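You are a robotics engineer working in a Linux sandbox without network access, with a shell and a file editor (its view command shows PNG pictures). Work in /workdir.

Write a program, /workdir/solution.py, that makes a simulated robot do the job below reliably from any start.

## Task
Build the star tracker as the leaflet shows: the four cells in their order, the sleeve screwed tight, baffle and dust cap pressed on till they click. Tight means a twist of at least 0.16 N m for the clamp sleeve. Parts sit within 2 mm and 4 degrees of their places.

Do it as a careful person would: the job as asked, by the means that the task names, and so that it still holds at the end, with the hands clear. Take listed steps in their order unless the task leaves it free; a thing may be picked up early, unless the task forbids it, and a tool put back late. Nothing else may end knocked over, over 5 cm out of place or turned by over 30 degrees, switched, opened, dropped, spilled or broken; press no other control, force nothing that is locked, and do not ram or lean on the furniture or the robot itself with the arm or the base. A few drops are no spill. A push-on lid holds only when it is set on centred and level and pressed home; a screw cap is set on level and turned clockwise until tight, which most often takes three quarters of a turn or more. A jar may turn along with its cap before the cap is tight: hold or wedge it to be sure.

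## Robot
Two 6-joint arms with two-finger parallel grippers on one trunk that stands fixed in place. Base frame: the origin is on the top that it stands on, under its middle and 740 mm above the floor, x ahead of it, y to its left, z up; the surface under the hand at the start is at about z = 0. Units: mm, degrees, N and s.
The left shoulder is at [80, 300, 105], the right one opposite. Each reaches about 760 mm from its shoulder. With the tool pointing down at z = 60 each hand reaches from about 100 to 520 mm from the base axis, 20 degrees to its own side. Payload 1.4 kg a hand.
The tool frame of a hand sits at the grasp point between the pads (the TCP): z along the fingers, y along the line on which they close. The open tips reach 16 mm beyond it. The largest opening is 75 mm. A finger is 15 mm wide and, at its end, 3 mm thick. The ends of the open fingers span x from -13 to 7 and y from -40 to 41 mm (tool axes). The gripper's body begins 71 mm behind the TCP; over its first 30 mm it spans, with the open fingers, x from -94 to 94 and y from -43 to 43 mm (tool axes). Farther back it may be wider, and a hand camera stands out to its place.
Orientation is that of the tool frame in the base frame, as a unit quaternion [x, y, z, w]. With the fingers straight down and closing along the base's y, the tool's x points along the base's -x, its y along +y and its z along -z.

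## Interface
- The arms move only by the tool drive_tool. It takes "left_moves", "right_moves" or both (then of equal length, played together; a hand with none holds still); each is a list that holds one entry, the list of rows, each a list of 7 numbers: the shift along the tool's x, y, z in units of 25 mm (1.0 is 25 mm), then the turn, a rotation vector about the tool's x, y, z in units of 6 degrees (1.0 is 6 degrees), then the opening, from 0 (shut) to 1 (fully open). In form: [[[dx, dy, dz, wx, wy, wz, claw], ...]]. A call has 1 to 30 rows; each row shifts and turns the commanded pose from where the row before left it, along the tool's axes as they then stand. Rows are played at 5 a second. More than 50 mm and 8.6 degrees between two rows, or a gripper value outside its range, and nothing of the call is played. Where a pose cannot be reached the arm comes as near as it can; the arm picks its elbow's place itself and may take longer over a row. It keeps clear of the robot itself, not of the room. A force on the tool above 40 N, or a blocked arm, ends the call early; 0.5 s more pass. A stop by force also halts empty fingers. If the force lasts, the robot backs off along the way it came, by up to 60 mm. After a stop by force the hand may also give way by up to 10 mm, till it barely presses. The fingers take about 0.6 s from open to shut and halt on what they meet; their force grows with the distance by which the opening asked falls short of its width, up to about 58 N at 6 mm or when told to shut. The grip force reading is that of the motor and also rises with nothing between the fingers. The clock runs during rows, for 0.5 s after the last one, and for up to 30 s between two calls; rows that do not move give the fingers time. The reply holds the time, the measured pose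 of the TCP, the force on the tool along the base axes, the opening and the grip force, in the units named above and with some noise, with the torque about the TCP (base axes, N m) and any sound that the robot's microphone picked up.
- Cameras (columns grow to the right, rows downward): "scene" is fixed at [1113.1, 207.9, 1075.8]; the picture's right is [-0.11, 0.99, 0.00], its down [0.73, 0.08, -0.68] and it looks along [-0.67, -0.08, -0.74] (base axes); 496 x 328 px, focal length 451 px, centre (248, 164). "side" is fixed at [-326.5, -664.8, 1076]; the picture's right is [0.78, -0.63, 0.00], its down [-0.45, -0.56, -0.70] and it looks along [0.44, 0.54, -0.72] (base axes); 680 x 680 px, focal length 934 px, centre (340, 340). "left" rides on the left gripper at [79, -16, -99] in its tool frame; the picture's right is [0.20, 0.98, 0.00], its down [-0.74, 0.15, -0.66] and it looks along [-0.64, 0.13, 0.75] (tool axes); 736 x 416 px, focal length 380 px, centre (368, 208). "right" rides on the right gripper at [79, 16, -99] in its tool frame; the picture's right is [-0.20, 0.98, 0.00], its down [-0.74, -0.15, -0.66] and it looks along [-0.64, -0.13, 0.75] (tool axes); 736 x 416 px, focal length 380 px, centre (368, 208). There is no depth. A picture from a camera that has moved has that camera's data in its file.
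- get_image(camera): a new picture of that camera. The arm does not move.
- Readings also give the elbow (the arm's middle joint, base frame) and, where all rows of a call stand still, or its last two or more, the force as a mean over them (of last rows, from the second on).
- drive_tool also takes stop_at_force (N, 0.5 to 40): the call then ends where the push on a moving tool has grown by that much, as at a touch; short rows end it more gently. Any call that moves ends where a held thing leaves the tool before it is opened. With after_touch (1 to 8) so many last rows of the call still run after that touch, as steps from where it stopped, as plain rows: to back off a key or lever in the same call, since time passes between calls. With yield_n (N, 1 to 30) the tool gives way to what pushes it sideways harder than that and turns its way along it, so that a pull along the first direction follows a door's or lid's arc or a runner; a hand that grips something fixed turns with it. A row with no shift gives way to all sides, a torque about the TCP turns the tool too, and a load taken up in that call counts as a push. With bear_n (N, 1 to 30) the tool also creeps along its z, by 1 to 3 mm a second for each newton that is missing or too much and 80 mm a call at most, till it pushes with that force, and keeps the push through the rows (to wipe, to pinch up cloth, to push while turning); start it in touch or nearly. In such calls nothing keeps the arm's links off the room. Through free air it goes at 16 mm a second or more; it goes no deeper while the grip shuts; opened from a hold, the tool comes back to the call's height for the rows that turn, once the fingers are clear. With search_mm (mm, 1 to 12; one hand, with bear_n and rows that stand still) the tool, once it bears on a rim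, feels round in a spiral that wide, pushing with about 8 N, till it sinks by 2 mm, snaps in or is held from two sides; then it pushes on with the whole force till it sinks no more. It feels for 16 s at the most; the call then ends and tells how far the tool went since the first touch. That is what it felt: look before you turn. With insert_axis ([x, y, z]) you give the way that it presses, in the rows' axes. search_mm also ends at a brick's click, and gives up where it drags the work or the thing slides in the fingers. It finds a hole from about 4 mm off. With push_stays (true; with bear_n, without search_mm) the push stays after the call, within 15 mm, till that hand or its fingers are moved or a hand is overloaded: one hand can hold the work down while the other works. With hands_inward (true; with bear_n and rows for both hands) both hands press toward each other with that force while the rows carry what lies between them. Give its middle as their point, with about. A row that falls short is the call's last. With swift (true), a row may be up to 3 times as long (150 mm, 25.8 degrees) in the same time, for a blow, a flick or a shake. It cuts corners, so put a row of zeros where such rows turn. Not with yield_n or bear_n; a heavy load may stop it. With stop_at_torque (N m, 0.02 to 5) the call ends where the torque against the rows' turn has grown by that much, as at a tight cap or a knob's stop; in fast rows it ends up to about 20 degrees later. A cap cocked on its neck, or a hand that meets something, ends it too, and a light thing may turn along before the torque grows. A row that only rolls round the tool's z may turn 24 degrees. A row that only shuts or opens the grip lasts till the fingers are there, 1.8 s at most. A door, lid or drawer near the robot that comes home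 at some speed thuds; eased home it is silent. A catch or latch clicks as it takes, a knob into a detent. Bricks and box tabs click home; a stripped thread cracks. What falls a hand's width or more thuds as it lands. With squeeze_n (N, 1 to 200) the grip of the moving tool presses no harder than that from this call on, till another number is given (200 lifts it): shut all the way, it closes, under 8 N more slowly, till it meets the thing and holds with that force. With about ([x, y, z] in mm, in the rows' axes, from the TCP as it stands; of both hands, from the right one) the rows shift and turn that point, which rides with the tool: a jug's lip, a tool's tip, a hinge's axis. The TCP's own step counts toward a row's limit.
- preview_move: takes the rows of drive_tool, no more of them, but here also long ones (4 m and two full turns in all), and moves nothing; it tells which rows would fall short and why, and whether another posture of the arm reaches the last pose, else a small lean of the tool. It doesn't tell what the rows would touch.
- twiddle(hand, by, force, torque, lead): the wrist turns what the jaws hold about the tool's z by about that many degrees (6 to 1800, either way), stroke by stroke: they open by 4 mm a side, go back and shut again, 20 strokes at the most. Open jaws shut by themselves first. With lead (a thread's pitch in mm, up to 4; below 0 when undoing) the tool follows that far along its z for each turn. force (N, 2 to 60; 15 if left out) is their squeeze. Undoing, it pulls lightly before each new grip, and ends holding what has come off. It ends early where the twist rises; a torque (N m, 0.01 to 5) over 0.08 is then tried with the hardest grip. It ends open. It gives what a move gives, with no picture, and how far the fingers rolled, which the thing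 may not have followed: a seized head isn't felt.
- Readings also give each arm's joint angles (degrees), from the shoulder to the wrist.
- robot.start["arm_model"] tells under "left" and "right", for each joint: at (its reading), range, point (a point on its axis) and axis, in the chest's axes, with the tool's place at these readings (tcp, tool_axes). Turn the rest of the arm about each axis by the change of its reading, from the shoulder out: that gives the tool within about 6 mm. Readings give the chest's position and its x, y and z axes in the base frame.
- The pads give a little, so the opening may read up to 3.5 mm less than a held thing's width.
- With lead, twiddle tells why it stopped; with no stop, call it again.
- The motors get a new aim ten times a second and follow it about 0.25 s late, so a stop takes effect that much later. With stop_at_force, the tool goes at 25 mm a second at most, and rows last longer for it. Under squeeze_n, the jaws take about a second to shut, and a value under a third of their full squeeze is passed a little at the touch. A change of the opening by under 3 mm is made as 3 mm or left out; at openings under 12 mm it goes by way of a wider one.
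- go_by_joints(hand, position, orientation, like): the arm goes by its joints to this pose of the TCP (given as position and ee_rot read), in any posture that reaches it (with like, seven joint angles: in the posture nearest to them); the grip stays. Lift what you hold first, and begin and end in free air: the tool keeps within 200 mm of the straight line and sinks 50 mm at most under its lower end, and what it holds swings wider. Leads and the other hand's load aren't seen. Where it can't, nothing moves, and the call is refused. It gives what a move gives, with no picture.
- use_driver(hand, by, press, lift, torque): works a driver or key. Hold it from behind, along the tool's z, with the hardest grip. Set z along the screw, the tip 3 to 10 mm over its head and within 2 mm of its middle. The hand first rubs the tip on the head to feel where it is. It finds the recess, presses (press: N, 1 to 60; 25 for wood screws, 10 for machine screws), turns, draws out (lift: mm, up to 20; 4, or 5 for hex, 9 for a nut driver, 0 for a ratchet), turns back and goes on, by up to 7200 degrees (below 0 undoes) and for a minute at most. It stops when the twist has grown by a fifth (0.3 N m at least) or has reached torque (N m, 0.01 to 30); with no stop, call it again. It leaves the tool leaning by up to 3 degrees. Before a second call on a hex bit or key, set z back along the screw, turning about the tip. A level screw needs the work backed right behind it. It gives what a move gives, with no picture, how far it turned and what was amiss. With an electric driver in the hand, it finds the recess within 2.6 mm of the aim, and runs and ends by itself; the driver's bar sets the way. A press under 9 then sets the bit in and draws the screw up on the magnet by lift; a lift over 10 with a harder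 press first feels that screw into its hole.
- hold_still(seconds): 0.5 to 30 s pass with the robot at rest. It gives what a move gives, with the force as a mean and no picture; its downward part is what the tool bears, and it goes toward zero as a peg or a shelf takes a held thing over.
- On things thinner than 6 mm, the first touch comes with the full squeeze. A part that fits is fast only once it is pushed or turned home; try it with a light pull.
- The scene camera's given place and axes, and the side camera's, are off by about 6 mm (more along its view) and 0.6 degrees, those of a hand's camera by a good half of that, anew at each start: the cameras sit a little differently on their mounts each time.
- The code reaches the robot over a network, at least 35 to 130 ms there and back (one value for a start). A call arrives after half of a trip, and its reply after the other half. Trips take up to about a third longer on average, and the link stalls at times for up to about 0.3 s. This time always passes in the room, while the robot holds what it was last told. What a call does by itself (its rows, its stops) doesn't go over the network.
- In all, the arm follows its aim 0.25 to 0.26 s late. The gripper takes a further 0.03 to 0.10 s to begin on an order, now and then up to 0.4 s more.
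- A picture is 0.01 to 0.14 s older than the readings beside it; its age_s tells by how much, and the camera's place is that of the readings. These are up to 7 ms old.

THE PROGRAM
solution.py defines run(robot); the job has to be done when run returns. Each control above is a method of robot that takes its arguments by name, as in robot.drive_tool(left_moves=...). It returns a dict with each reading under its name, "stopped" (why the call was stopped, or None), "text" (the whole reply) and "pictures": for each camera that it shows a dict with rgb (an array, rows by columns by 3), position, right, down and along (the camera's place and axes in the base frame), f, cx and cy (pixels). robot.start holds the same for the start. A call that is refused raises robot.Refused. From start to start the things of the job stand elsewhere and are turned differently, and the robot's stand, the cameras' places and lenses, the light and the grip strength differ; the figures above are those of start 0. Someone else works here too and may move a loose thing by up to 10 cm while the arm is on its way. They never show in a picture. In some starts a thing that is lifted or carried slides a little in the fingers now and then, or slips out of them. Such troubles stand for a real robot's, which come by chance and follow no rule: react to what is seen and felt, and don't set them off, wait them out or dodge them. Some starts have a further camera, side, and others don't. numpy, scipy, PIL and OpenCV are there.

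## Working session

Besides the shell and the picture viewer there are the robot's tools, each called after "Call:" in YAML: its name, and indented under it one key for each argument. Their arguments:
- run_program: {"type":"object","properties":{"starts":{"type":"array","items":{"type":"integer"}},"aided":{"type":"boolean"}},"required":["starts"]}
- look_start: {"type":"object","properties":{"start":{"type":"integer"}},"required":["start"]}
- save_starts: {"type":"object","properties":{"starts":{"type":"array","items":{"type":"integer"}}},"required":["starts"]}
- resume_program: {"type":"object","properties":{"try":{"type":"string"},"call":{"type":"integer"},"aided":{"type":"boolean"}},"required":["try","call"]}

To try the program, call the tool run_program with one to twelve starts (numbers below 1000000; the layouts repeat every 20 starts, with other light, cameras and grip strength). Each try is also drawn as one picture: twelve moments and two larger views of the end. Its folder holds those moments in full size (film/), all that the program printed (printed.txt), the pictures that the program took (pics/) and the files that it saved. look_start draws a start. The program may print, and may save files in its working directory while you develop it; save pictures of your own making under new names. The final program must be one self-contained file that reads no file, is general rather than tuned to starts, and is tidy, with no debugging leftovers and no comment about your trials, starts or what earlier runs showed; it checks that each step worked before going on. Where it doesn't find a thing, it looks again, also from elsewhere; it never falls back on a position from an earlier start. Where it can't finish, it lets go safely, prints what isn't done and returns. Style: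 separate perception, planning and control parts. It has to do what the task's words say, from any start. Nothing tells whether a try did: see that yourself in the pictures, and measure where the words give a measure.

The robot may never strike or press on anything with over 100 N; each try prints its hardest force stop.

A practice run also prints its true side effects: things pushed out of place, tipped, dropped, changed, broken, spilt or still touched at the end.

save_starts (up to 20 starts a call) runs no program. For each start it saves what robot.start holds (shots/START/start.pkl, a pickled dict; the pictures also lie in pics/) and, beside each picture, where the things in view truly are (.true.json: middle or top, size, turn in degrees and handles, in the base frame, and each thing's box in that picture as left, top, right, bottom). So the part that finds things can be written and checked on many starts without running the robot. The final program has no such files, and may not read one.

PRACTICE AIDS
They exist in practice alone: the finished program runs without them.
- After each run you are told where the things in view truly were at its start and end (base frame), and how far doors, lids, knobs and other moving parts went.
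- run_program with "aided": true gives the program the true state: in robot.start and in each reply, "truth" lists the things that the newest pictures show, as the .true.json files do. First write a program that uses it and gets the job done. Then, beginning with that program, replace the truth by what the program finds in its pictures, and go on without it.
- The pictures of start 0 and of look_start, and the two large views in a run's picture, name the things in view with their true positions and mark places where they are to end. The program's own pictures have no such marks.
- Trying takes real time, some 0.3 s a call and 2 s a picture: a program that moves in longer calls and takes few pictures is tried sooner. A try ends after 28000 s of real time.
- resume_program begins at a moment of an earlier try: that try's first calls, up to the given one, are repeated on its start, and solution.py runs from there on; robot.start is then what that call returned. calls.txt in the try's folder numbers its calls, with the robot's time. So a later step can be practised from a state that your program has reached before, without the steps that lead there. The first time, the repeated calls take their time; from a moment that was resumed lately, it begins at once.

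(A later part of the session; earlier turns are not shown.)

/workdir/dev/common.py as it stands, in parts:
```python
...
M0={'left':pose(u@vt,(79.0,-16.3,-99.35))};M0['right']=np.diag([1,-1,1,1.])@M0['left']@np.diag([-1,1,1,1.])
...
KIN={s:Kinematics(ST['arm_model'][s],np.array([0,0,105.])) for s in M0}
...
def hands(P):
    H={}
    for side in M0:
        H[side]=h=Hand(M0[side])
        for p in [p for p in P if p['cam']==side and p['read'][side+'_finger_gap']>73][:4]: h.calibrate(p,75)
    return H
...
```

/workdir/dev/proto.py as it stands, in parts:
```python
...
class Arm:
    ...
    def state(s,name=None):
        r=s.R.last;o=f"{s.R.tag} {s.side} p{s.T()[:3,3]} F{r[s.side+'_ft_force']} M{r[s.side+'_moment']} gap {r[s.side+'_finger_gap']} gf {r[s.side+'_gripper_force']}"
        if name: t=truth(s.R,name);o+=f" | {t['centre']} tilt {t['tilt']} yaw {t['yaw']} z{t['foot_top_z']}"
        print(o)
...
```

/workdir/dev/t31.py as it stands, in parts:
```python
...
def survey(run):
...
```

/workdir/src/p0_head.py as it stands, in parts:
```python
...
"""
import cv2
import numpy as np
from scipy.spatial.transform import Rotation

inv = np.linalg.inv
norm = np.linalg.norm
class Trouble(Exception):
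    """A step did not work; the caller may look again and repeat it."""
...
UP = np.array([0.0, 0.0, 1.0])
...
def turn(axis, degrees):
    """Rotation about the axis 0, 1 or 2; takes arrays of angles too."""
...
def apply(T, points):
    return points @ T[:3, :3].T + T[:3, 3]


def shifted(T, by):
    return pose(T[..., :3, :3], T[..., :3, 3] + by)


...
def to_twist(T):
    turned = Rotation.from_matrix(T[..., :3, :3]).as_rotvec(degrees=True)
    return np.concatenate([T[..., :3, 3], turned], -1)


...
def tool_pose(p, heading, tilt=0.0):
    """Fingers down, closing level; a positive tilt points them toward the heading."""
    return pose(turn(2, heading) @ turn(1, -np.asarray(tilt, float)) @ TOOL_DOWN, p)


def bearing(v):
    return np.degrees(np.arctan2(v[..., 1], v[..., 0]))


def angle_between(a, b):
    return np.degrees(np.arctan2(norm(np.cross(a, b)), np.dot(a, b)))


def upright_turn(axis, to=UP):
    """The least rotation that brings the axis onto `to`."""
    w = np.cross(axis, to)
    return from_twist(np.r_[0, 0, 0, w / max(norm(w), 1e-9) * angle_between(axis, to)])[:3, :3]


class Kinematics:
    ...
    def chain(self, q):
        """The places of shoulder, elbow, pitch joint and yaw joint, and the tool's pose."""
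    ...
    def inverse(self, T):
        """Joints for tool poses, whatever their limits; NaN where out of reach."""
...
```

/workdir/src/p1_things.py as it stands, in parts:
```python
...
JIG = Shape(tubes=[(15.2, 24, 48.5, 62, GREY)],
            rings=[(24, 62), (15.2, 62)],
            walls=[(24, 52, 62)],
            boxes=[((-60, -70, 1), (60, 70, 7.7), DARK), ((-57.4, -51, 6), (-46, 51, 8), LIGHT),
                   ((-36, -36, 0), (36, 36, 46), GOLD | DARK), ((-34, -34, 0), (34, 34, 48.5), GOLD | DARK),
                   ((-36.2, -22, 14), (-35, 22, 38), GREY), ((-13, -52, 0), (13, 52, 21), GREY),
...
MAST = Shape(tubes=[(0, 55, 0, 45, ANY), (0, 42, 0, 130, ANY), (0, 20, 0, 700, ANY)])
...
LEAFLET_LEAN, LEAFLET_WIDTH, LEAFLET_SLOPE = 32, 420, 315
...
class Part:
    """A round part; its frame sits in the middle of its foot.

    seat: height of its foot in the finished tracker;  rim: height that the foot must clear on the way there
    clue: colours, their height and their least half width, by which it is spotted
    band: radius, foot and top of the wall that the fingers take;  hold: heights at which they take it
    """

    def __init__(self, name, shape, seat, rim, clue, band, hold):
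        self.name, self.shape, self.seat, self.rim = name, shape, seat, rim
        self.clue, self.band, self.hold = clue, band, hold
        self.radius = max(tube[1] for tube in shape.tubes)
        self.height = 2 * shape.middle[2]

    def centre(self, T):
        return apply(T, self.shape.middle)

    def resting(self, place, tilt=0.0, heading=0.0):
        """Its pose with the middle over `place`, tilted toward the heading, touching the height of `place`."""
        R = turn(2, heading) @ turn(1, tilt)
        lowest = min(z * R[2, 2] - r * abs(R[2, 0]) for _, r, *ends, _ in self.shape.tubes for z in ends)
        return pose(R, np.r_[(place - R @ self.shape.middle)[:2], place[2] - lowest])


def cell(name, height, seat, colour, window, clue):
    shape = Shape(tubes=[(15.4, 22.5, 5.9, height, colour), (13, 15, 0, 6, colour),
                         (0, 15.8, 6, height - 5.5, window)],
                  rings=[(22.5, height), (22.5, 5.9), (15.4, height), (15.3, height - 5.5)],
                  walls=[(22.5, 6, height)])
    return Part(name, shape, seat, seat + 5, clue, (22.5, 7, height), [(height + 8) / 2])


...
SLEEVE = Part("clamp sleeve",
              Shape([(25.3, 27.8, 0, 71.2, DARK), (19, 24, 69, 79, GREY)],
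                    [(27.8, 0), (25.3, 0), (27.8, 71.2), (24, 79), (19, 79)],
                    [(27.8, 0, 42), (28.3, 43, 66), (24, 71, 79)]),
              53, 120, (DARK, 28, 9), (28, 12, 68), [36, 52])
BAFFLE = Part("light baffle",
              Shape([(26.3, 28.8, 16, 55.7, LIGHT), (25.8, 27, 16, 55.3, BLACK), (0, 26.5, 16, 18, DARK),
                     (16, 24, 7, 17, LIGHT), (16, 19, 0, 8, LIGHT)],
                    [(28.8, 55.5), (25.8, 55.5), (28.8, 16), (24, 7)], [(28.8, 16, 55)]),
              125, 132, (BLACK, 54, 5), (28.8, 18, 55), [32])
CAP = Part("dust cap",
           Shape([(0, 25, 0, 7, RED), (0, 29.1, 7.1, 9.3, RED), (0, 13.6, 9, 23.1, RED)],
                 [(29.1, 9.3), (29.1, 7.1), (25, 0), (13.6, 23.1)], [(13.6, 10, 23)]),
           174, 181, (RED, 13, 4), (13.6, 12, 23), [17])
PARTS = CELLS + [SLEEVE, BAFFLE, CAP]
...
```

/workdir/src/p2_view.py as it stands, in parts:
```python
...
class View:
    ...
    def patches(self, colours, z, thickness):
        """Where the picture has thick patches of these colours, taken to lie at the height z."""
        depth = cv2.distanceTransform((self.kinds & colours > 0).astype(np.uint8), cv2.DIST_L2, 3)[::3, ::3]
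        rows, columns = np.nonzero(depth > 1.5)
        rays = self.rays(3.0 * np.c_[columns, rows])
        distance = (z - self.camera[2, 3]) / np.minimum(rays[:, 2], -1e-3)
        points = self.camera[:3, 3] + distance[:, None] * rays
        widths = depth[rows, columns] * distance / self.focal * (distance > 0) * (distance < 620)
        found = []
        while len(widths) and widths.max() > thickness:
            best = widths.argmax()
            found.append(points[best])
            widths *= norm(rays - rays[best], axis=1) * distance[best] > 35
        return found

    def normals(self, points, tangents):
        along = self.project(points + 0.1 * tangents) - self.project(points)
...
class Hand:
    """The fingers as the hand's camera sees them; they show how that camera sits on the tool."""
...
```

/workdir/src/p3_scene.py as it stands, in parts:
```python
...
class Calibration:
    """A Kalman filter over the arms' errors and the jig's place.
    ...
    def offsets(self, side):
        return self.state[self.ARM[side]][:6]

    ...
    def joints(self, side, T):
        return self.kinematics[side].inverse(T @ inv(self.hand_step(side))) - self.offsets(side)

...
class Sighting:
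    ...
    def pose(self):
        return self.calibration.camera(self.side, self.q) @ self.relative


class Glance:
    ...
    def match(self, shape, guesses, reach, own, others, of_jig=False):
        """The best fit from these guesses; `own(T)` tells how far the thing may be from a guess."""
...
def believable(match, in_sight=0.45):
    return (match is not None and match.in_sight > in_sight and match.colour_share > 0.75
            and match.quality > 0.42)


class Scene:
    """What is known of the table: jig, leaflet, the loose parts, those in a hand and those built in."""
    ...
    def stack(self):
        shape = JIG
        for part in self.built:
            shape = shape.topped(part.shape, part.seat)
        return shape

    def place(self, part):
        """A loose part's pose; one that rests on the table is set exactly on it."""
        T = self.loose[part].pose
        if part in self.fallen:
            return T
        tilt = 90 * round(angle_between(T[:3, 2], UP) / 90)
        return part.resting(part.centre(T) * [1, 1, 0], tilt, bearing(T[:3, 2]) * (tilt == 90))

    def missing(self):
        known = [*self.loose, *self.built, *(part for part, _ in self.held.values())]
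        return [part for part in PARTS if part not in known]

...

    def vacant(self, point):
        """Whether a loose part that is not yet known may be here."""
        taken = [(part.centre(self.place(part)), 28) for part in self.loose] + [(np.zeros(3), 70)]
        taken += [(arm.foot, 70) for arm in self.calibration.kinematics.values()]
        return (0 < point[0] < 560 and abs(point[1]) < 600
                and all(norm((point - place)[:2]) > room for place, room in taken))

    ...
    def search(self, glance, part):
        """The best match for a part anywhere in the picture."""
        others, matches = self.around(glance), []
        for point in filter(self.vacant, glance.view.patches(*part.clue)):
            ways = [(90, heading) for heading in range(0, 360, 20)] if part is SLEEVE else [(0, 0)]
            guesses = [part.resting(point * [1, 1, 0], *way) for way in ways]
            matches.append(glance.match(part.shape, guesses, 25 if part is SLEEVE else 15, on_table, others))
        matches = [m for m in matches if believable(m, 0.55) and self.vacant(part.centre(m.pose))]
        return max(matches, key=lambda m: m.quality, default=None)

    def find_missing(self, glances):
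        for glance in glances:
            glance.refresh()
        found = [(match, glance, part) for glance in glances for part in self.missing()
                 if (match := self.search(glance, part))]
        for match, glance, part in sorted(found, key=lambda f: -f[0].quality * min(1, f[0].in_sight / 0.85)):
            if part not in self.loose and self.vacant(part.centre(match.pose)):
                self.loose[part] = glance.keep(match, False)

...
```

View /workdir/dev/v/a.png

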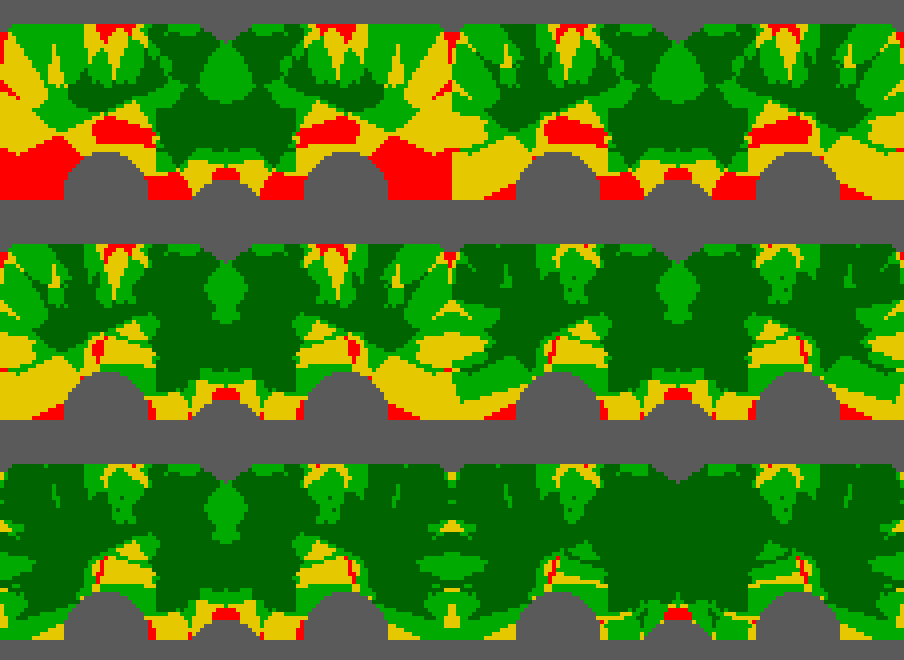

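```bash
cd /workdir && cat > src/p4_plan.py <<'E'
from p3_scene import *  # build: drop


# ======================================================================================
# Planning
# ======================================================================================

OPEN = 75.0
OTHER = {"left": "right", "right": "left"}
STAND_OFF, LIFT, HOVER = 60.0, 45.0, 22.0

# Postures of the left arm: the hand's bearing, distance and height from its foot, its heading and tilt.
PARK = (35, 200, 160, 35, 8)
SURVEY = [(40, 200, 155, -55, 3), (15, 180, 155, 15, 6), (-30, 180, 155, -30, 6), (-70, 180, 155, -70, 6),
          (-40, 270, 190, -60, 22)]
FURTHER_LOOKS = [(-60, 250, 150, -120, 10), (-70, 310, 150, -70, 5), (-40, 260, 150, 20, 5),
                 (-5, 260, 150, 60, 5), (0, 200, 150, 65, 20), (15, 220, 150, 90, 20)]

# Balls that cover a finger (x, distance outward from its pad, z, radius) and the rest of the hand.
FINGER_BALLS = np.array([(6, 1, 15, 1), (-6, 1, 14, 1), (4, 3, -12, 4), (-27, 2, -12, 3), (-50, 2, -36, 3),
                         (0, 9, -35, 8), (-25, 8, -38, 8), (-5, 13, -58, 12), (-35, 13, -58, 12),
                         (-70, 8, -55, 9), (-86, 12, -62, 10)], float)
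HAND_BALLS = np.array([(-15, -27, -85, 18), (-15, 0, -85, 18), (-15, 27, -85, 18), (-73, -25, -85, 20),
                       (-73, 25, -85, 20), (-44, -25, -88, 20), (-44, 25, -88, 20), (-44, 0, -120, 38),
                       (-44, 0, -166, 40), (15, 5, -115, 14), (48, 10, -115, 14), (83, 17, -105, 26)], float)


def backed(T, distance):
    return T @ pose(p=(0, 0, -distance))


def spins(step=15):
    return pose(turn(2, np.arange(0, 360, step)))


def carry_along(G, part, old, new):
    """The tool pose G, taken along with a round part from its old pose to the new one."""
    R = upright_turn(old[:3, 2], new[:3, 2])
    return pose(R, part.centre(new) - R @ part.centre(old)) @ G


def grasps(part):
    """Tool poses in the part's frame, closing across its axis, and their angles to that axis."""
    poses, angles = [], []
    for radius, foot, top, hold, (least, most) in part.bands:
        depth = min(hold - foot, 16)
        contact = np.array([1.3 - 0.47 * depth, 0, 15.5 - depth])
        for angle in np.arange(-175, 176, 7):
            if least <= abs(angle) <= most:
                G = tool_pose((0, 0, hold), 0, angle) @ pose(p=-contact)
                lowest = apply(G, np.array([Hand.TIP, Hand.TIP_BACK]))[:, 2].min()
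                poses.append(shifted(G, UP * max(0, foot - lowest)))
                angles.append(angle)
    return np.array(poses), np.array(angles)


class Room:
    """The obstacles for one arm."""

    def __init__(self, scene, side, other_arm, but=None, on_stack=False):
        self.balls = other_arm
        self.cylinders = [(np.eye(4), *tube[1:4]) for tube in MAST.tubes]
        self.cylinders += [(pose(p=arm.foot), 48, 0, 100) for arm in scene.calibration.kinematics.values()]
        self.cylinders += [(inv(inv(scene.place(part))), part.radius, 0, part.height)
                           for part in scene.loose if part is not but]
        self.boxes = [(pose(p=arm.foot), (-36, -100, 0), (36, 100, 6))
                      for arm in scene.calibration.kinematics.values()]
        if scene.jig:
            jig = scene.calibration.jig()
            self.boxes += [(jig, *JIG.boxes[i][:2]) for i in (0, 3, 5)]
            if not on_stack:
                self.cylinders.append((jig, 34, 0, 2 * scene.stack().middle[2] + 4))
        if scene.leaflet is not None:
            half = LEAFLET_WIDTH / 2 + 10
            self.boxes.append((scene.leaflet @ pose(turn(1, LEAFLET_LEAN)), (-5, -half, 0), (150, half, LEAFLET_SLOPE)))
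        else:
            self.boxes.append((pose(turn(1, LEAFLET_LEAN), (490, 0, 0)), (0, -500, 0), (150, 500, LEAFLET_SLOPE)))

    def distance(self, points):
        flat = points.reshape(-1, 3)
        nearest = (cdist(flat, self.balls[:, :3]) - self.balls[:, 3]).min(1)
        for T, radius, foot, top in self.cylinders:
            x, y, z = T[:3, :3].T @ (flat - T[:3, 3]).T
            out, beyond = np.hypot(x, y) - radius, np.maximum(foot - z, z - top)
            nearest = np.minimum(nearest, np.where((out > 0) & (beyond > 0), np.hypot(out, beyond),
                                                   np.maximum(out, beyond)))
        for T, low, high in self.boxes:
            local = T[:3, :3].T @ (flat - T[:3, 3]).T
            beyond = np.maximum(np.c_[list(low)] - local, local - np.c_[list(high)])
            nearest = np.minimum(nearest, norm(np.maximum(beyond, 0), axis=0) + np.minimum(beyond.max(0), 0))
        return nearest.reshape(points.shape[:-1])


class Planner:
    """Chooses arms, grasps and routes. It counts on the idle arm being parked."""

    def __init__(self, scene):
        self.scene, self.calibration = scene, scene.calibration
        self.random = np.random.default_rng(0)
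        self.whim = 0.0

    def posture(self, side, view):
        azimuth, distance, height, heading, tilt = view
        arm, mirror = self.calibration.kinematics[side], 1 if side == "left" else -1
        return arm.inverse(tool_pose(arm.foot + turn(2, mirror * azimuth) @ (distance, 0, height),
                                     mirror * heading, tilt))

    def body(self, side, q, gap=OPEN, load=None):
        """Centres and radii of balls over the arm, those of hand and load first, and how many these are."""
        fingers = FINGER_BALLS + [0, gap / 2, 0, 0]
        balls = [fingers, fingers * [1, -1, 1, 1], HAND_BALLS * [1, self.calibration.hands[side].near, 1, 1]]
        if load:
            part, grip = load
            rims = [turn(2, a) @ (part.radius, 0, z) for a in range(0, 360, 45) for z in (2, part.height - 2)]
            balls.append(np.c_[apply(grip, np.array(rims)), np.full(len(rims), 2)])
        balls = np.vstack(balls)
        true = q + self.calibration.offsets(side)
        (shoulder, elbow, pitch, yaw), T = self.calibration.kinematics[side].chain(true)
        motor = yaw + 55 * (turn(2, true[..., 0]) @ turn(1, true[..., 1:4].sum(-1) - 90))[..., 2]
        arm = [motor, pitch, (2 * pitch + elbow) / 3, (pitch + 2 * elbow) / 3, elbow]
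        hand = balls[:, :3] @ np.swapaxes(T[..., :3, :3], -1, -2) + T[..., None, :3, 3]
        upper = [(2 * elbow + shoulder) / 3, (elbow + 2 * shoulder) / 3, shoulder]
        return (np.concatenate([hand, np.stack(arm + upper, -2)], -2),
                np.r_[balls[:, 3], 35, 40, 40, 40, 50, 42, 42, 55], len(balls))

    def room(self, side, but=None, on_stack=False):
        centres, radii, _ = self.body(OTHER[side], self.posture(OTHER[side], PARK))
        return Room(self.scene, side, np.c_[centres, radii][radii > 8], but, on_stack)

    def clearance(self, side, q, room, gap=OPEN, load=None):
        """Room left around the arm, and between each ball and the table."""
        centres, radii, hand = self.body(side, q, gap, load)
        own = norm(centres[..., :hand, None, :] - centres[..., None, -3:, :], axis=-1) - radii[-3:]
        free = room.distance(centres[..., :-3, :]) - radii[:-3]
        return (np.minimum(free.min(-1), (own.min(-1) - radii[:hand]).min(-1)),
                centres[..., :-3, 2] - radii[:-3])

    def strain(self, side, poses, room):
        """How awkward each series of tool poses is; infinite where it can't be done."""
        q = self.calibration.joints(side, poses)
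        margin = self.calibration.kinematics[side].margin(q).min(-1)
        cost = np.full(margin.shape, np.inf)
        fit = (margin > 4) & (poses[..., 2, 3].min(-1) > 0)
        if fit.any():
            q = q[fit]
            free, height = self.clearance(side, q, room)
            tips = np.zeros(height.shape[-1])
            tips[[0, 1, len(FINGER_BALLS), len(FINGER_BALLS) + 1]] = 14
            free, height, low = free.min(-1), (height + tips).min((-1, -2)), height.min((-1, -2))
            cost[fit] = (np.maximum(16 - margin[fit], 0) ** 2 / 15 + np.maximum(24 - free, 0) ** 2 / 15
                         + np.maximum(18 - height, 0) ** 2 / 15 + np.abs(q[:, 0, 4:]) @ (0.03, 0.015)
                         + np.maximum(35 - q[..., 2].min(-1), 0) / 8
                         + np.where((free > 3) & (low > 3), 0, np.inf) + self.whim * self.random.random(len(q)))
        return cost

    @staticmethod
    def least(cost, G):
        """For each grasp, the least cost over its spins, and the tool pose that has it."""
        best = np.arange(len(cost)), cost.argmin(1)
        return cost[best], G[best]

    def at_rest(self, side, T, grips, room):
        """Taking up or setting down a part at T with each of these grasps."""
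        level = pose(turn(2, bearing(T[:3, 2])) @ turn(1, angle_between(T[:3, 2], UP)), T[:3, 3])
        G = level @ spins() @ grips[:, None]
        slope = np.degrees(np.arcsin(np.abs(G[..., 2, 1]).clip(0, 1)))
        cost, sensible = np.full(slope.shape, np.inf), (slope < 20) & (G[..., 2, 2] < -0.4)
        series = G[sensible]
        series = np.stack([series, backed(series, STAND_OFF / 2), backed(series, STAND_OFF),
                           shifted(series, UP * LIFT)], 1)
        cost[sensible] = self.strain(side, series, room) + 0.3 * slope[sensible]
        return self.least(cost, G)

    def at_seat(self, side, part, grips):
        """Setting a part on the stack with each of these grasps; the camera is to see it from the side."""
        G = shifted(self.calibration.jig(), UP * part.seat) @ spins() @ grips[:, None]
        series = np.stack([G, shifted(G, UP * (part.rim - part.seat + HOVER)), backed(G, STAND_OFF)], 2)
        tilt = np.degrees(np.arctan2(-grips[:, 2, 0], -grips[:, 2, 2]))
        liking = np.maximum(0.15 * (10 - tilt), 0.04 * (tilt - 10))
        return self.least(self.strain(side, series, self.room(side, part, True)) + liking[:, None], G)

    def free_spots(self, part):
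        """Poses in which the part could be set down, clear of all else."""
        x, y = (v.ravel() for v in np.meshgrid(np.arange(170, 420, 35), np.arange(-380, 381, 40)))
        spots = np.c_[x, y, 0 * x]
        spots = spots[self.room("left", part).distance(spots + 7 * UP) > part.height / 2 + 55]
        spots = spots[self.random.permutation(len(spots))[:25]]
        ways = [(0, 0)] + [(90, heading) for heading in range(0, 360, 30)] * (part is SLEEVE)
        return [part.resting(spot, *way) for spot in spots for way in ways]

    def fetch(self, part, on_stack=False):
        """The arm and the tool pose that take a loose part, and where it is set down for a better grasp, if at all."""
        grips, _ = grasps(part)
        rooms = {side: self.room(side, part, on_stack) for side in OTHER}
        take = {side: self.at_rest(side, self.scene.place(part), grips, rooms[side]) for side in OTHER}
        seat = {side: self.at_seat(side, part, grips)[0] for side in OTHER}

        def cheapest(first, second):
            return min(((first[side] + second[side]).min(), side, (first[side] + second[side]).argmin())
                       for side in OTHER)

        taking = {side: take[side][0] for side in OTHER}
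        best, relay = cheapest(taking, seat), None
        print("fetch", part.name, best)  # debug
        if best[0] > min(cost.min() for cost in taking.values()) + min(cost.min() for cost in seat.values()) + 22:
            for T in self.free_spots(part):
                there = {side: self.at_rest(side, T, grips, self.room(side, part))[0] for side in OTHER}
                cost, side, index = cheapest(taking, there)
                cost += cheapest(there, seat)[0] + 18
                if cost < best[0]:
                    best, relay = (cost, side, index), T
            print("   relay", best, relay is not None and to_twist(relay))  # debug
        cost, side, index = best
        if not np.isfinite(cost):
            raise Trouble(f"no way to take the {part.name}")
        print("   angle", grasps(part)[1][index], self.calibration.joints(side, take[side][1][index]))  # debug
        return side, take[side][1][index], relay

    def seat(self, side, part, grip):
        """The tool pose that seats a held part, or None."""
        cost, G = self.at_seat(side, part, inv(grip)[None])
        return G[0] if np.isfinite(cost[0]) else None

    def set_down(self, side, part, grip, wish=None):
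        """The tool pose that sets a held part on the table, as wished if that can be done."""
        room = self.room(side, part)
        for spots in ([wish] * (wish is not None), self.free_spots(part)):
            options = [self.at_rest(side, T, inv(grip)[None], room) for T in spots]
            cost, G = min(options, key=lambda option: option[0][0], default=([np.inf], None))
            if np.isfinite(cost[0]):
                return G[0]
        raise Trouble(f"no place to set the {part.name} down")

    def best_of(self, poses, costs, rooms):
        """The arm and the index of the least awkward series of poses."""
        cost, side, index = min((cost.min(), side, cost.argmin()) for side in OTHER
                                for cost in [self.strain(side, poses, rooms[side]) + costs(side)])
        print("best_of", side, cost, self.calibration.joints(side, poses[index, 0]))  # debug
        if not np.isfinite(cost):
            raise Trouble("no arm gets there")
        return side, index

    def on_axis(self, part, sweep):
        """The arm and the grasp, in the part's frame, for work on the top part; it may turn `sweep` either way."""
        grips, angles = grasps(part)
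        highest = np.flatnonzero((angles > 5) & (angles < 50) & (grips[:, 2, 3] > grips[:, 2, 3].max() - 14)
                                 if part is SLEEVE else (angles > 5) & (angles < 50))
        grips = (spins(10)[:, None] @ grips[highest]).reshape(-1, 4, 4)
        T = shifted(self.calibration.jig(), UP * part.seat)
        G = T @ pose(turn(2, np.array([sweep, 0, -sweep]))) @ grips[:, None]
        series = np.concatenate([G, backed(G, STAND_OFF)[:, ::2]], 1)
        tilt = np.tile(angles[highest], len(spins(10)))

        def costs(side):
            away = T[:3, 3] - self.calibration.kinematics[side].foot
            askew = (bearing(-G[:, 1, :3, 0]) - bearing(away) + 180) % 360 - 180
            return 0.1 * tilt + 0.05 * np.abs(askew) + 0.01 * norm(away[:2])

        side, index = self.best_of(series, costs, {side: self.room(side, part, True) for side in OTHER})
        return side, grips[index]

    def lookout(self, point, avoid):
        """An arm and a tool pose whose camera looks at the point from a heading unlike those to avoid."""
        heading, tilt = (v.ravel() for v in np.meshgrid(np.arange(-180, 180, 15), (-5, 5, 15, 25)))
        poses = tool_pose(point, heading, tilt) @ pose(p=(50, 0, -105))
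        alike = sum(np.maximum(60 - np.abs((heading - h + 180) % 360 - 180), 0) for h in avoid)
        side, index = self.best_of(poses[:, None], lambda side: alike + 0.05 * np.abs(tilt),
                                   {side: self.room(side) for side in OTHER})
        return side, poses[index], heading[index]

    def route(self, side, start, goal, gap, load):
        """Joint waypoints that keep a margin from all things, or as much as the ends allow."""
        room, arm = self.room(side), self.calibration.kinematics[side]
        reach = np.array([5.0, 5.0, 4.5, 3.0, 3.0, 1.5])

        def free(q):
            around, height = self.clearance(side, q, room, gap, load)
            return np.minimum(around, height.min(-1))

        def length(vias):
            return norm(np.diff([start, *vias, goal], axis=0) * reach, axis=1).sum()

        def slack(vias):
            ends = [start, *vias, goal]
            q = np.vstack([np.linspace(a, b, 2 + int(norm((b - a) * reach) / 15)) for a, b in zip(ends, ends[1:])])
            gone = np.r_[0, np.cumsum(norm(np.diff(q, axis=0) * reach, axis=1))]
            there = free(q)
            need = np.minimum(np.minimum(there[0] + 0.15 * gone, there[-1] + 0.15 * (gone[-1] - gone)) - 3, 25)
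            return (there - need).min()

        def via(share, scatter):
            raised = self.random.uniform(0, 2) * scatter * np.array([0, -1, -0.3, 0.3, 0, 0])
            q = start + share * (goal - start) + raised + self.random.normal(0, scatter / 2, 6)
            return q.clip(arm.LIMITS[:, 0] + 6, arm.LIMITS[:, 1] - 6)

        best = slack([]), []
        for scatter in (8, 16, 30):
            if best[0] >= 0:
                break
            options = [[via(self.random.random(), scatter)] for _ in range(40)]
            options += [[via(self.random.uniform(0, 0.3), scatter), via(self.random.uniform(0.7, 1), scatter)]
                        for _ in range(120)]
            for vias in sorted(options, key=length):
                best = max(best, (slack(vias), vias), key=lambda option: option[0])
                if best[0] >= 0:
                    break
        if best[1] or best[0] < 0: print("route", side, round(best[0], 1), len(best[1]), round(length(best[1])), round(length([])))  # debug
        if best[0] < -8:
            raise Trouble("no free way")
        return best[1] + [goal]
E
sed -i 's/(inv(inv(scene.place(part))), part.radius/(scene.place(part), part.radius/' src/p4_plan.py
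sed -i 's/^from scipy.spatial.transform import Rotation/from scipy.spatial.distance import cdist\nfrom scipy.spatial.transform import Rotation/' src/p0_head.py
python3 - <<'E'
s=open('/workdir/src/p1_things.py').read()
s=s.replace('''    band: radius, foot and top of the wall that the fingers take;  hold: heights at which they take it
''','''    bands: walls that the fingers may take: radius, foot, top, height of the grip, angles to the axis
''').replace("clue, band, hold):","clue, bands):").replace("self.clue, self.band, self.hold = clue, band, hold","self.clue, self.bands = clue, bands")
s=s.replace("(22.5, 7, height), [(height + 8) / 2])","[(22.5, 7.5, height, (height + 8) / 2, (0, 180))])")
s=s.replace("(28, 12, 68), [36, 52])","[(28, 12, 68, 34, (0, 180)), (28, 12, 68, 54, (0, 90))])")
s=s.replace("(28.8, 18, 55), [32])","[(28.8, 18, 55, 35, (0, 180))])")
s=s.replace("(13.6, 12, 23), [17])","[(13.6, 12, 23, 17, (0, 45)), (29.1, 0, 9, 8, (90, 180))])")
open('/workdir/src/p1_things.py','w').write(s)
E
cat > dev/t34.py <<'E'
from common import *
from p4_plan import *
L=pickle.load(open('layouts.pkl','rb'));c,X=pickle.load(open('cal20.pkl','rb'))
class S:
    def __init__(s,T): s.pose=T
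def scene(k):
    cal=Calibration(KIN,{s:Hand(M0[s]) for s in M0});cal.state[24:]=X[k,24:];sc=Scene(cal);sc.jig=1;tr=L[k]
    for p in PARTS:
        t=tr[p.name];sc.loose[p]=S(p.resting(np.r_[t['centre'][:2],0],*((90,t['yaw']+90+180*(k%2)) if p is SLEEVE else (0,0))))
    lf=tr['leaflet'];R=turn(2,lf['yaw']+90);sc.leaflet=pose(R,np.r_[lf['centre'][:2],0]-R[:,0]*96.5);return sc
if __name__=='__main__':
  import io,contextlib
  for k in range(int(sys.argv[1]),20,2):
    sc=scene(k);P=Planner(sc);o=[];t0=time.time()
    for p in PARTS:
        f=io.StringIO()
        try:
          with contextlib.redirect_stdout(f):
            side,G,relay=P.fetch(p);T=sc.place(p);grip=inv(G)@T;J=lambda T:sc.calibration.joints(side,T)
            P.route(side,P.posture(side,PARK),J(backed(G,60)),75,None);del sc.loose[p]
            if relay is None:
                H=P.seat(side,p,grip);P.route(side,J(shifted(G,UP*45)),J(shifted(H,UP*(p.rim-p.seat+HOVER))),50,(p,grip))
            sc.built.append(p)
            if p in(SLEEVE,BAFFLE,CAP):P.on_axis(p,45*(p is SLEEVE))
        except Trouble as e: o.append(str(e));continue
        t=f.getvalue().split('\n');cost=float(t[0].split('float64(')[1].split(')')[0]);ang=[l for l in t if 'angle' in l][0].split()[1]
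        o.append(f"{side[0]}{cost:.0f}@{ang}"+('R' if relay is not None else '')+''.join('~'+l.split()[2] for l in t if l.startswith('route') and float(l.split()[2])<0)+''.join(f'({l.split()[1][0]}{float(l.split()[2]):.0f})' for l in t if l.startswith('best_of')))
    print(f'{k:2d}',f'{time.time()-t0:.0f}s',*o,flush=True)
E
cd dev && export OMP_NUM_THREADS=1 OPENBLAS_NUM_THREADS=1 && (python3 t34.py 0 > /tmp/a.txt & python3 t34.py 1 > /tmp/b.txt; wait; sort -n /tmp/a.txt /tmp/b.txt)
```

```text
 0 1s l7@42 r1@21 l0@14 l1@14 l12@77(l6) r1@28(l6) l1@35(l7)
 1 1s l5@14 r0@14 r1@28 r1@21 l9@70(r7) l1@28(r6) l2@35(r7)
 2 1s r5@14 r6@7 l1@21 l15@28 l13@-49(r7) r2@28(r6) r1@35(r7)
 3 1s r4@14 r18@-28 r5@21 r1@21 r12@63(r6) r1@28(r6) r1@35(r6)
 4 8s r5@14 r14@-21 r0@14 r1@21 linf@105R(r6) r1@28(r5) r2@35(r6)
 5 1s r4@14 l3@35 l1@21 r1@14 r4@63(r6) r1@28(r6) r1@35(r7)
 6 2s r5@14 r0@14 r0@21 r1@21 l9@77(r6) r43@-14R(r5) r3@35(r6)
 7 1s l7@28 r0@14 r1@14 r2@21 l10@56(r6) r1@28(r5) r1@35(r6)
 8 6s l4@14 l0@14 l2@28 r1@21 l35@119R(l7) r1@28(l7) l3@35(l7)
 9 1s l5@21 r0@14 r0@14 r1@21 no way to take the clamp sleeve l1@42(r6) l3@35(r7)
10 1s l5@21 r1@21 l1@21 l1@21 l13@-49(l7) r1@28(l7) l2@35(l7)
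11 7s r5@14 r0@14 l1@21 r1@21 rinf@98R(l7) l1@28(l7) r2@42(l7)
12 1s r4@14 l1@21 l1@21 r1@21 l16@77(r7) r1@28(r6) l3@35(r7)
13 7s r5@14 l2@28 r1@21 r1@21 rinf@105R(r7) r1@28(r6) l2@35(r7)
14 1s r5@14 r0@14 l2@28 no way to take the thin lens cell r11@63(r7) r2@28(r6) l1@35(r7)
15 1s l9@28 r1@14 r0@14 r20@35 r13@77(r7) r1@28(r6) r1@35(r7)
16 7s l4@14 l0@14 l2@14 l1@28 rinf@119R(l7) r2@28(l7) l1@35(l7)
17 1s r5@14 l0@14 r1@14 r2@14 l4@63(r7) r1@28(r6) r2@35(r7)
18 7s r4@14 r1@21 r1@14 r1@21 l35@98R(r6) r1@28(r6) r2@35(r7)
19 7s r4@14 r0@14 r1@28 l1@35 rinf@112R(r6) l7@49(r5) r2@35(r6)
```

```bash
cd /workdir/dev && cat > t35.py <<'E'
from t34 import *
for k,p in((9,SLEEVE),(14,CELLS[3]),(6,BAFFLE),(15,CELLS[3]),(3,CELLS[1]),(2,CELLS[3])):
    sc=scene(k);P=Planner(sc)
    for b in PARTS[:PARTS.index(p)]: del sc.loose[b];sc.built.append(b)
    T=sc.place(p);print(k,p.name,p.centre(T),bearing(T[:3,2]),'jig',sc.calibration.state[24:],'leaf',to_twist(sc.leaflet)[[0,1,5]],{q.name[:8]:q.centre(sc.place(q))[:2].round().tolist() for q in sc.loose})
    g,a=grasps(p)
    for s in OTHER:
        c,G=P.at_rest(s,T,g,P.room(s,p));d=P.at_seat(s,p,g)[0]
        print('  ',s,'take',{int(x):int(y) for x,y in zip(a,c) if np.isfinite(y)},'seat',{int(x):int(y) for x,y in zip(a,d) if np.isfinite(y)})
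E
python3 t35.py
```

```text
9 clamp sleeve [366.  -91.   27.8] -6.999999999999985 jig [280.51 -79.2    0.04] leaf [511.22 -98.76   7.  ] {'clamp sl': [366.0, -91.0], 'light ba': [254.0, -272.0], 'dust cap': [64.0, 104.0]}
   left take {} seat {-70: 21, -63: 16, -56: 14, -49: 12, -42: 11, -35: 10, -28: 13, -21: 12, 21: 4, 28: 0, 35: 1, 42: 1, 49: 1, 56: 1, 63: 2, 70: 2, 77: 3, 84: 19}
   right take {} seat {-77: 35, -70: 22, -63: 14, -56: 12, -49: 11, -42: 10, -35: 9, -28: 10, -21: 12, -14: 9, -7: 12, 7: 7, 14: 2, 21: 0, 28: 0, 35: 1, 42: 1, 49: 1, 56: 1, 63: 2, 70: 2, 77: 4, 84: 25}
14 thin lens cell [ 356. -105.   10.] 0.0 jig [278.56 -80.54  -0.13] leaf [ 514.56 -157.37    2.  ] {'thin len': [356.0, -105.0], 'clamp sl': [366.0, 91.0], 'light ba': [189.0, -160.0], 'dust cap': [408.0, 251.0]}
   left take {} seat {-70: 17, -63: 14, -56: 13, -49: 11, -42: 10, -35: 10, -28: 10, -21: 14, 21: 0, 28: 0, 35: 1, 42: 1, 49: 1, 56: 1, 63: 2, 70: 2, 77: 2, 84: 3}
   right take {} seat {-70: 20, -63: 15, -56: 13, -49: 12, -42: 10, -35: 10, -28: 9, -21: 10, -14: 11, 7: 9, 14: 0, 21: 0, 28: 0, 35: 1, 42: 1, 49: 1, 56: 1, 63: 3, 70: 4, 77: 5, 84: 10}
6 light baffle [ 180.   -337.     27.85] 0.0 jig [ 274.72 -180.17   -0.79] leaf [ 492.37 -292.35   14.  ] {'light ba': [180.0, -337.0], 'dust cap': [165.0, -121.0]}
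   left take {} seat {35: 1, 42: 1, 49: 1, 56: 2, 63: 2, 70: 2, 77: 2, 84: 3, 91: 3, 98: 5}
   right take {-49: 46, -42: 36, -35: 23, -28: 10, -21: 6, -14: 5, -7: 6, 0: 10, 7: 28} seat {-49: 21, -42: 19, -35: 18, 21: 3, 28: 0, 35: 1, 42: 1, 49: 1, 56: 2, 63: 4, 70: 4, 77: 6, 84: 30}
15 thin lens cell [107. -13.  10.] 0.0 jig [228.   -31.     1.66] leaf [ 463.5 -132.     0. ] {'thin len': [107.0, -13.0], 'clamp sl': [352.0, 128.0], 'light ba': [292.0, -177.0], 'dust cap': [245.0, 209.0]}
   left take {-14: 34, -7: 13, 0: 13, 7: 24, 21: 29, 28: 20, 35: 20, 42: 24} seat {-70: 17, -63: 14, -56: 13, -49: 12, -42: 11, -35: 11, -28: 10, -21: 12, -14: 14, 14: 2, 21: 0, 28: 0, 35: 1, 42: 1, 49: 1, 56: 2, 63: 2, 70: 2, 77: 3, 84: 5}
   right take {-14: 16, -7: 11, 0: 13, 7: 24, 28: 25, 35: 18, 42: 23} seat {-70: 35, -63: 17, -56: 14, -49: 13, -42: 12, -35: 11, -28: 8, -21: 8, -14: 10, 14: 1, 21: 0, 28: 0, 35: 1, 42: 1, 49: 1, 56: 2, 63: 2, 70: 2, 77: 4, 84: 6}
3 thick lens cell [ 157.  -246.    12.5] 0.0 jig [ 278.75 -129.68    0.25] leaf [444.51 -66.32  -1.  ] {'thick le': [157.0, -246.0], 'aperture': [391.0, -129.0], 'thin len': [344.0, -262.0], 'clamp sl': [190.0, -64.0], 'light ba': [374.0, -467.0], 'dust cap': [178.0, 80.0]}
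   left take {} seat {-56: 22, -49: 18, -42: 11, -35: 9, -28: 10, -21: 15, 21: 0, 28: 0, 35: 1, 42: 1, 49: 1, 56: 2, 63: 2, 70: 3}
   right take {-35: 11, -28: 9, -21: 10, -14: 15, -7: 25} seat {-77: 50, -70: 23, -63: 17, -56: 12, -49: 11, -42: 10, -35: 9, -28: 8, -21: 7, -14: 7, -7: 7, 0: 9, 7: 1, 14: 0, 21: 0, 28: 0, 35: 1, 42: 1, 49: 2, 56: 3, 63: 3, 70: 4}
2 thin lens cell [103.   0.  10.] 0.0 jig [230.03 -29.51  -0.62] leaf [422.5 -22.    0. ] {'thin len': [103.0, 0.0], 'clamp sl': [330.0, 118.0], 'light ba': [80.0, -95.0], 'dust cap': [164.0, 181.0]}
   left take {-28: 26, -21: 14, -14: 15, 0: 28, 7: 27, 28: 13, 35: 21, 42: 14} seat {-70: 20, -63: 14, -56: 13, -49: 11, -42: 10, -35: 9, -28: 8, -21: 9, -14: 11, 14: 2, 21: 0, 28: 0, 35: 1, 42: 1, 49: 1, 56: 1, 63: 2, 70: 2, 77: 3, 84: 9}
   right take {-7: 19, 0: 17, 7: 27} seat {-70: 21, -63: 16, -56: 13, -49: 12, -42: 11, -35: 10, -28: 8, -21: 9, -14: 11, 14: 1, 21: 0, 28: 0, 35: 1, 42: 1, 49: 1, 56: 1, 63: 2, 70: 2, 77: 4, 84: 6}
```

```bash
cd /workdir && python3 - <<'E'
s=open('/workdir/src/p4_plan.py').read()
s=s.replace('''def grasps(part):
    """Tool poses in the part's frame, closing across its axis, and their angles to that axis."""
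    poses, angles = [], []
    for radius, foot, top, hold, (least, most) in part.bands:
        depth = min(hold - foot, 16)
        contact = np.array([1.3 - 0.47 * depth, 0, 15.5 - depth])
        for angle in np.arange(-175, 176, 7):
            if least <= abs(angle) <= most:
                G = tool_pose((0, 0, hold), 0, angle) @ pose(p=-contact)
                lowest = apply(G, np.array([Hand.TIP, Hand.TIP_BACK]))[:, 2].min()
                poses.append(shifted(G, UP * max(0, foot - lowest)))
                angles.append(angle)
    return np.array(poses), np.array(angles)
''','''def grasps(part):
    """Tool poses in the part's frame that close across its axis, at various angles to it."""
    poses = []
    for foot, hold, least, most in part.bands:
        depth = min(hold - foot, 16)
        contact = np.array([1.3 - 0.47 * depth, 0, 15.5 - depth])
        for angle in np.arange(-175, 176, 7):
            if least <= abs(angle) <= most:
                G = tool_pose((0, 0, hold), 0, angle) @ pose(p=-contact)
                lowest = apply(G, np.array([Hand.TIP, Hand.TIP_BACK]))[:, 2].min()
                poses.append(shifted(G, UP * max(0, foot - lowest)))
    return np.array(poses)


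def tilt_of(G):
    return np.degrees(np.arctan2(-G[..., 2, 0], -G[..., 2, 2]))


Fetch = namedtuple("Fetch", "side pose opening relay")
''')
s=s.replace("(jig, 34, 0, 2 * scene.stack().middle[2] + 4)","(jig, 33 if SLEEVE in scene.built else 28, 0, 2 * scene.stack().middle[2] + 3)")
s=s.replace("def strain(self, side, poses, room):","def strain(self, side, poses, room, gap=OPEN):").replace("free, height = self.clearance(side, q, room)\n            tips","free, height = self.clearance(side, q, room, gap)\n            tips")
s=s.replace("def at_rest(self, side, T, grips, room):","def at_rest(self, side, T, grips, room, gap=OPEN):").replace("self.strain(side, series, room) + 0.3","self.strain(side, series, room, gap) + 0.3")
s=s.replace('''        tilt = np.degrees(np.arctan2(-grips[:, 2, 0], -grips[:, 2, 2]))
        liking = np.maximum(0.15 * (10 - tilt), 0.04 * (tilt - 10))
''','''        liking = np.maximum(0.15 * (10 - tilt_of(grips)), 0.04 * (tilt_of(grips) - 10))
''')
i=s.index("    def fetch(");j=s.index("    def seat(")
s=s[:i]+'''    def taking(self, side, part, grips, room):
        """Costs, tool poses and openings for each grasp; where room is short, it opens less or grips higher."""
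        narrow = min(OPEN, 2 * part.radius + 12)
        options = [(*self.at_rest(side, self.scene.place(part), shifted(grips, UP * higher), room, gap), gap, extra)
                   for gap, higher, extra in ((OPEN, 0, 0), (narrow, 0, 4), (OPEN, 3.5, 4), (narrow, 3.5, 8))]
        costs = np.array([cost + extra for cost, _, _, extra in options])
        return costs.min(0), [(options[k][1][i], options[k][2]) for i, k in enumerate(costs.argmin(0))]

    def fetch(self, part, on_stack=False):
        """How to take a loose part, and where to set it down first if that gives a much better grasp."""
        grips = grasps(part)
        ways = {side: self.taking(side, part, grips, self.room(side, part, on_stack)) for side in OTHER}
        take = {side: ways[side][0] for side in OTHER}
        seat = {side: self.at_seat(side, part, grips)[0] for side in OTHER}

        def cheapest(first, second):
            return min(((first[side] + second[side]).min(), side, (first[side] + second[side]).argmin())
                       for side in OTHER)

        best, relay = cheapest(take, seat), None
        print("fetch", part.name, best)  # debug
        if best[0] > min(map(min, take.values())) + min(map(min, seat.values())) + 22:
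            rooms = {side: self.room(side, part) for side in OTHER}
            for T in self.free_spots(part):
                there = {side: self.at_rest(side, T, grips, rooms[side])[0] for side in OTHER}
                cost, side, index = cheapest(take, there)
                cost += cheapest(there, seat)[0] + 18
                if cost < best[0]:
                    best, relay = (cost, side, index), T
            print("   relay", best, relay is not None and to_twist(relay))  # debug
        cost, side, index = best
        if not np.isfinite(cost):
            raise Trouble(f"no way to take the {part.name}")
        print("   angle", round(tilt_of(grips[index])), ways[side][1][index][1], self.calibration.joints(side, ways[side][1][index][0]))  # debug
        return Fetch(side, *ways[side][1][index], relay)

'''+s[j:]
s=s.replace('''        grips, angles = grasps(part)
        highest = np.flatnonzero((angles > 5) & (angles < 50) & (grips[:, 2, 3] > grips[:, 2, 3].max() - 14)
                                 if part is SLEEVE else (angles > 5) & (angles < 50))
        grips = (spins(10)[:, None] @ grips[highest]).reshape(-1, 4, 4)
''','''        grips = grasps(part)
        grips = (spins(10)[:, None] @ grips[np.abs(tilt_of(grips) - 27) < 22]).reshape(-1, 4, 4)
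''').replace("        tilt = np.tile(angles[highest], len(spins(10)))\n","").replace("return 0.1 * tilt + 0.05 * np.abs(askew) + 0.01 * norm(away[:2])","return 0.1 * (tilt_of(grips) - grips[:, 2, 3]) + 0.05 * np.abs(askew) + 0.01 * norm(away[:2])")
open('/workdir/src/p4_plan.py','w').write(s)
s=open('/workdir/src/p1_things.py').read()
s=s.replace("walls that the fingers may take: radius, foot, top, height of the grip, angles to the axis","where the fingers may take it: lowest height of their tips, height of the grip, range of angles to the axis")
s=s.replace("[(22.5, 7.5, height, (height + 8) / 2, (0, 180))]","[(7.5, (height + 8) / 2, 0, 180)]").replace("[(28, 12, 68, 34, (0, 180)), (28, 12, 68, 54, (0, 90))]","[(12, 34, 0, 180), (12, 54, 0, 90)]").replace("[(28.8, 18, 55, 35, (0, 180))]","[(18, 35, 0, 180)]").replace("[(13.6, 12, 23, 17, (0, 45)), (29.1, 0, 9, 8, (90, 180))]","[(12, 17, 0, 45), (0, 8, 90, 180)]")
open('/workdir/src/p1_things.py','w').write(s)
s=open('/workdir/src/p0_head.py').read()
s=s.replace('import cv2\n','from collections import namedtuple\n\nimport cv2\n',1)
open('/workdir/src/p0_head.py','w').write(s)
s=open('/workdir/src/p3_scene.py').read()
s=s.replace('''        for point in filter(self.vacant, glance.view.patches(*part.clue)):
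''','''        for point in glance.view.patches(*part.clue):
            if not self.vacant(part, point):
                continue
''').replace("self.vacant(part.centre(m.pose))","self.vacant(part, part.centre(m.pose))").replace("self.vacant(part.centre(match.pose))","self.vacant(part, part.centre(match.pose))").replace("believable(m, 0.55)","believable(m)")
s=s.replace('''    def vacant(self, point):
        """Whether a loose part that is not yet known may be here."""
        taken = [(part.centre(self.place(part)), 28) for part in self.loose] + [(np.zeros(3), 70)]
        taken += [(arm.foot, 70) for arm in self.calibration.kinematics.values()]
''','''    def vacant(self, part, point):
        """Whether a missing part may be here."""
        taken = [(other.centre(self.place(other)), 28) for other in self.loose] + [(np.zeros(3), 70)]
        taken += [(arm.foot, 70) for arm in self.calibration.kinematics.values()]
        taken += [(self.calibration.jig()[:3, 3], 62)] * (part not in self.fallen)
''')
s=s.replace('''        found = [(match, glance, part) for glance in glances for part in self.missing()
                 if (match := self.search(glance, part))]
        for match''','''        found = []
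        for part in self.missing():
            for glance in glances:
                if match := self.search(glance, part):
                    found.append((match, glance, part))
                    if match.quality > 0.68 and match.in_sight > 0.85:
                        break
        for match''')
open('/workdir/src/p3_scene.py','w').write(s)
s=open('/workdir/dev/t34.py').read()
s=s.replace("side,G,relay=P.fetch(p)","side,G,gap,relay=P.fetch(p)").replace("@{ang}\"+","@{ang}\"+'n'*(gap<75)+").replace("t['yaw']+90+180*(k%2)","YAW[k]").replace("class S:","YAW=pickle.load(open('yaws.pkl','rb'))\nclass S:")
open('/workdir/dev/t34.py','w').write(s)
E
cd dev && export OMP_NUM_THREADS=1 OPENBLAS_NUM_THREADS=1 && cat > t36.py <<'E'
from t31 import *
from multiprocessing import Pool
def f(run):
    t0=time.time();sc=survey(run)[0];return bearing(sc.place(SLEEVE)[:3,2]),[p.name for p in sc.missing()],round(time.time()-t0)
r=Pool(2).map(f,SURVEY);print([(round(a),b,c) for a,b,c in r]);pickle.dump([a[0] for a in r],open('yaws.pkl','wb'))
E
python3 t36.py; (python3 t34.py 0 > /tmp/a.txt & python3 t34.py 1 > /tmp/b.txt; wait; sort -n /tmp/a.txt /tmp/b.txt)
```

```text
[(10, [], 14), (160, [], 11), (-149, [], 12), (61, [], 15), (17, [], 13), (-124, [], 13), (138, [], 10), (-22, [], 14), (-13, [], 14), (-97, [], 13), (-94, [], 12), (37, [], 11), (78, [], 20), (-89, [], 12), (-129, [], 13), (49, [], 11), (117, [], 10), (161, [], 12), (44, [], 14), (-115, [], 13)]
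 0 5s l7@42 r1@21 l0@14 r1@28 r45@84R(l1) r1@28(l2) l1@35(l4)
 1 1s l5@14 r0@14 r1@28 r1@21 r10@70(r1) l1@28(r3) l2@35(r4)
 2 1s r5@14 l2@14 l1@21 l14@35 l9@70(r1) r2@28(r3) r1@35(r4)
 3 1s r4@14 r18@-21n r2@21 r1@21 r26@77(r1) r1@28(r2) r1@35(r4)
 4 1s r5@14 r14@-21 r0@14 r1@21 l14@77(r1) r1@28(r2) r2@35(r4)
 5 5s r4@14 l3@35 l1@21 r1@21 linf@105R(r1) r1@28(r3) r1@35(r4)
 6 6s r5@14 r0@14 r0@21 r1@21 linf@-49R(r1) r42@-14R(r2) r3@35(r3)
 7 1s l7@28 r0@14 r1@14 r2@21 r11@77(r1) r1@28(r2) r1@35(r3)
 8 4s l4@14 l0@14 l2@28 r1@21 rinf@84nR(l2) r1@28(l3) l3@35(l4)
 9 1s l5@21 r0@14 r0@14 r1@21 r31@56n(r1) l1@42(r3) l3@35(r4)
10 5s l5@21 r1@21 l1@21 r1@21 l25@112R(l2) r1@28(l3) l2@35(l4)
11 5s r5@14 r0@14 l1@21 r1@21 r33@98R(l2) l1@28(l3) r2@42(l4)
12 1s r4@14 l1@21 l1@21 r1@21 l4@56(r1) r1@28(r3) l3@35(r4)
13 5s r5@14 l1@14 r1@21 r1@21 linf@91R(r2) r1@28(r3) l2@35(r4)
14 1s r5@14 r0@14 l2@28 r34@14 l5@77(r1) r2@28(r3) l1@35(r4)
15 2s l6@21 r1@14 r0@14 r10@35n l6@77(r2) r1@28(r3) r1@35(r4)
16 1s l4@14 l0@14 l2@14 l1@28 l12@-49(l2) r2@28(l3) l1@35(l4)
17 2s r5@14 l0@14 r1@14 r2@21 l18@-70(r1) r1@28(r3) r2@35(r4)
18 1s r4@14 r1@21 r1@14 r1@21 l9@77(r1) r1@28(r2) r2@35(r4)
19 1s r4@14 r0@14 r1@28 r2@21 l12@77(r1) l7@49(r2) r2@35(r3)
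```

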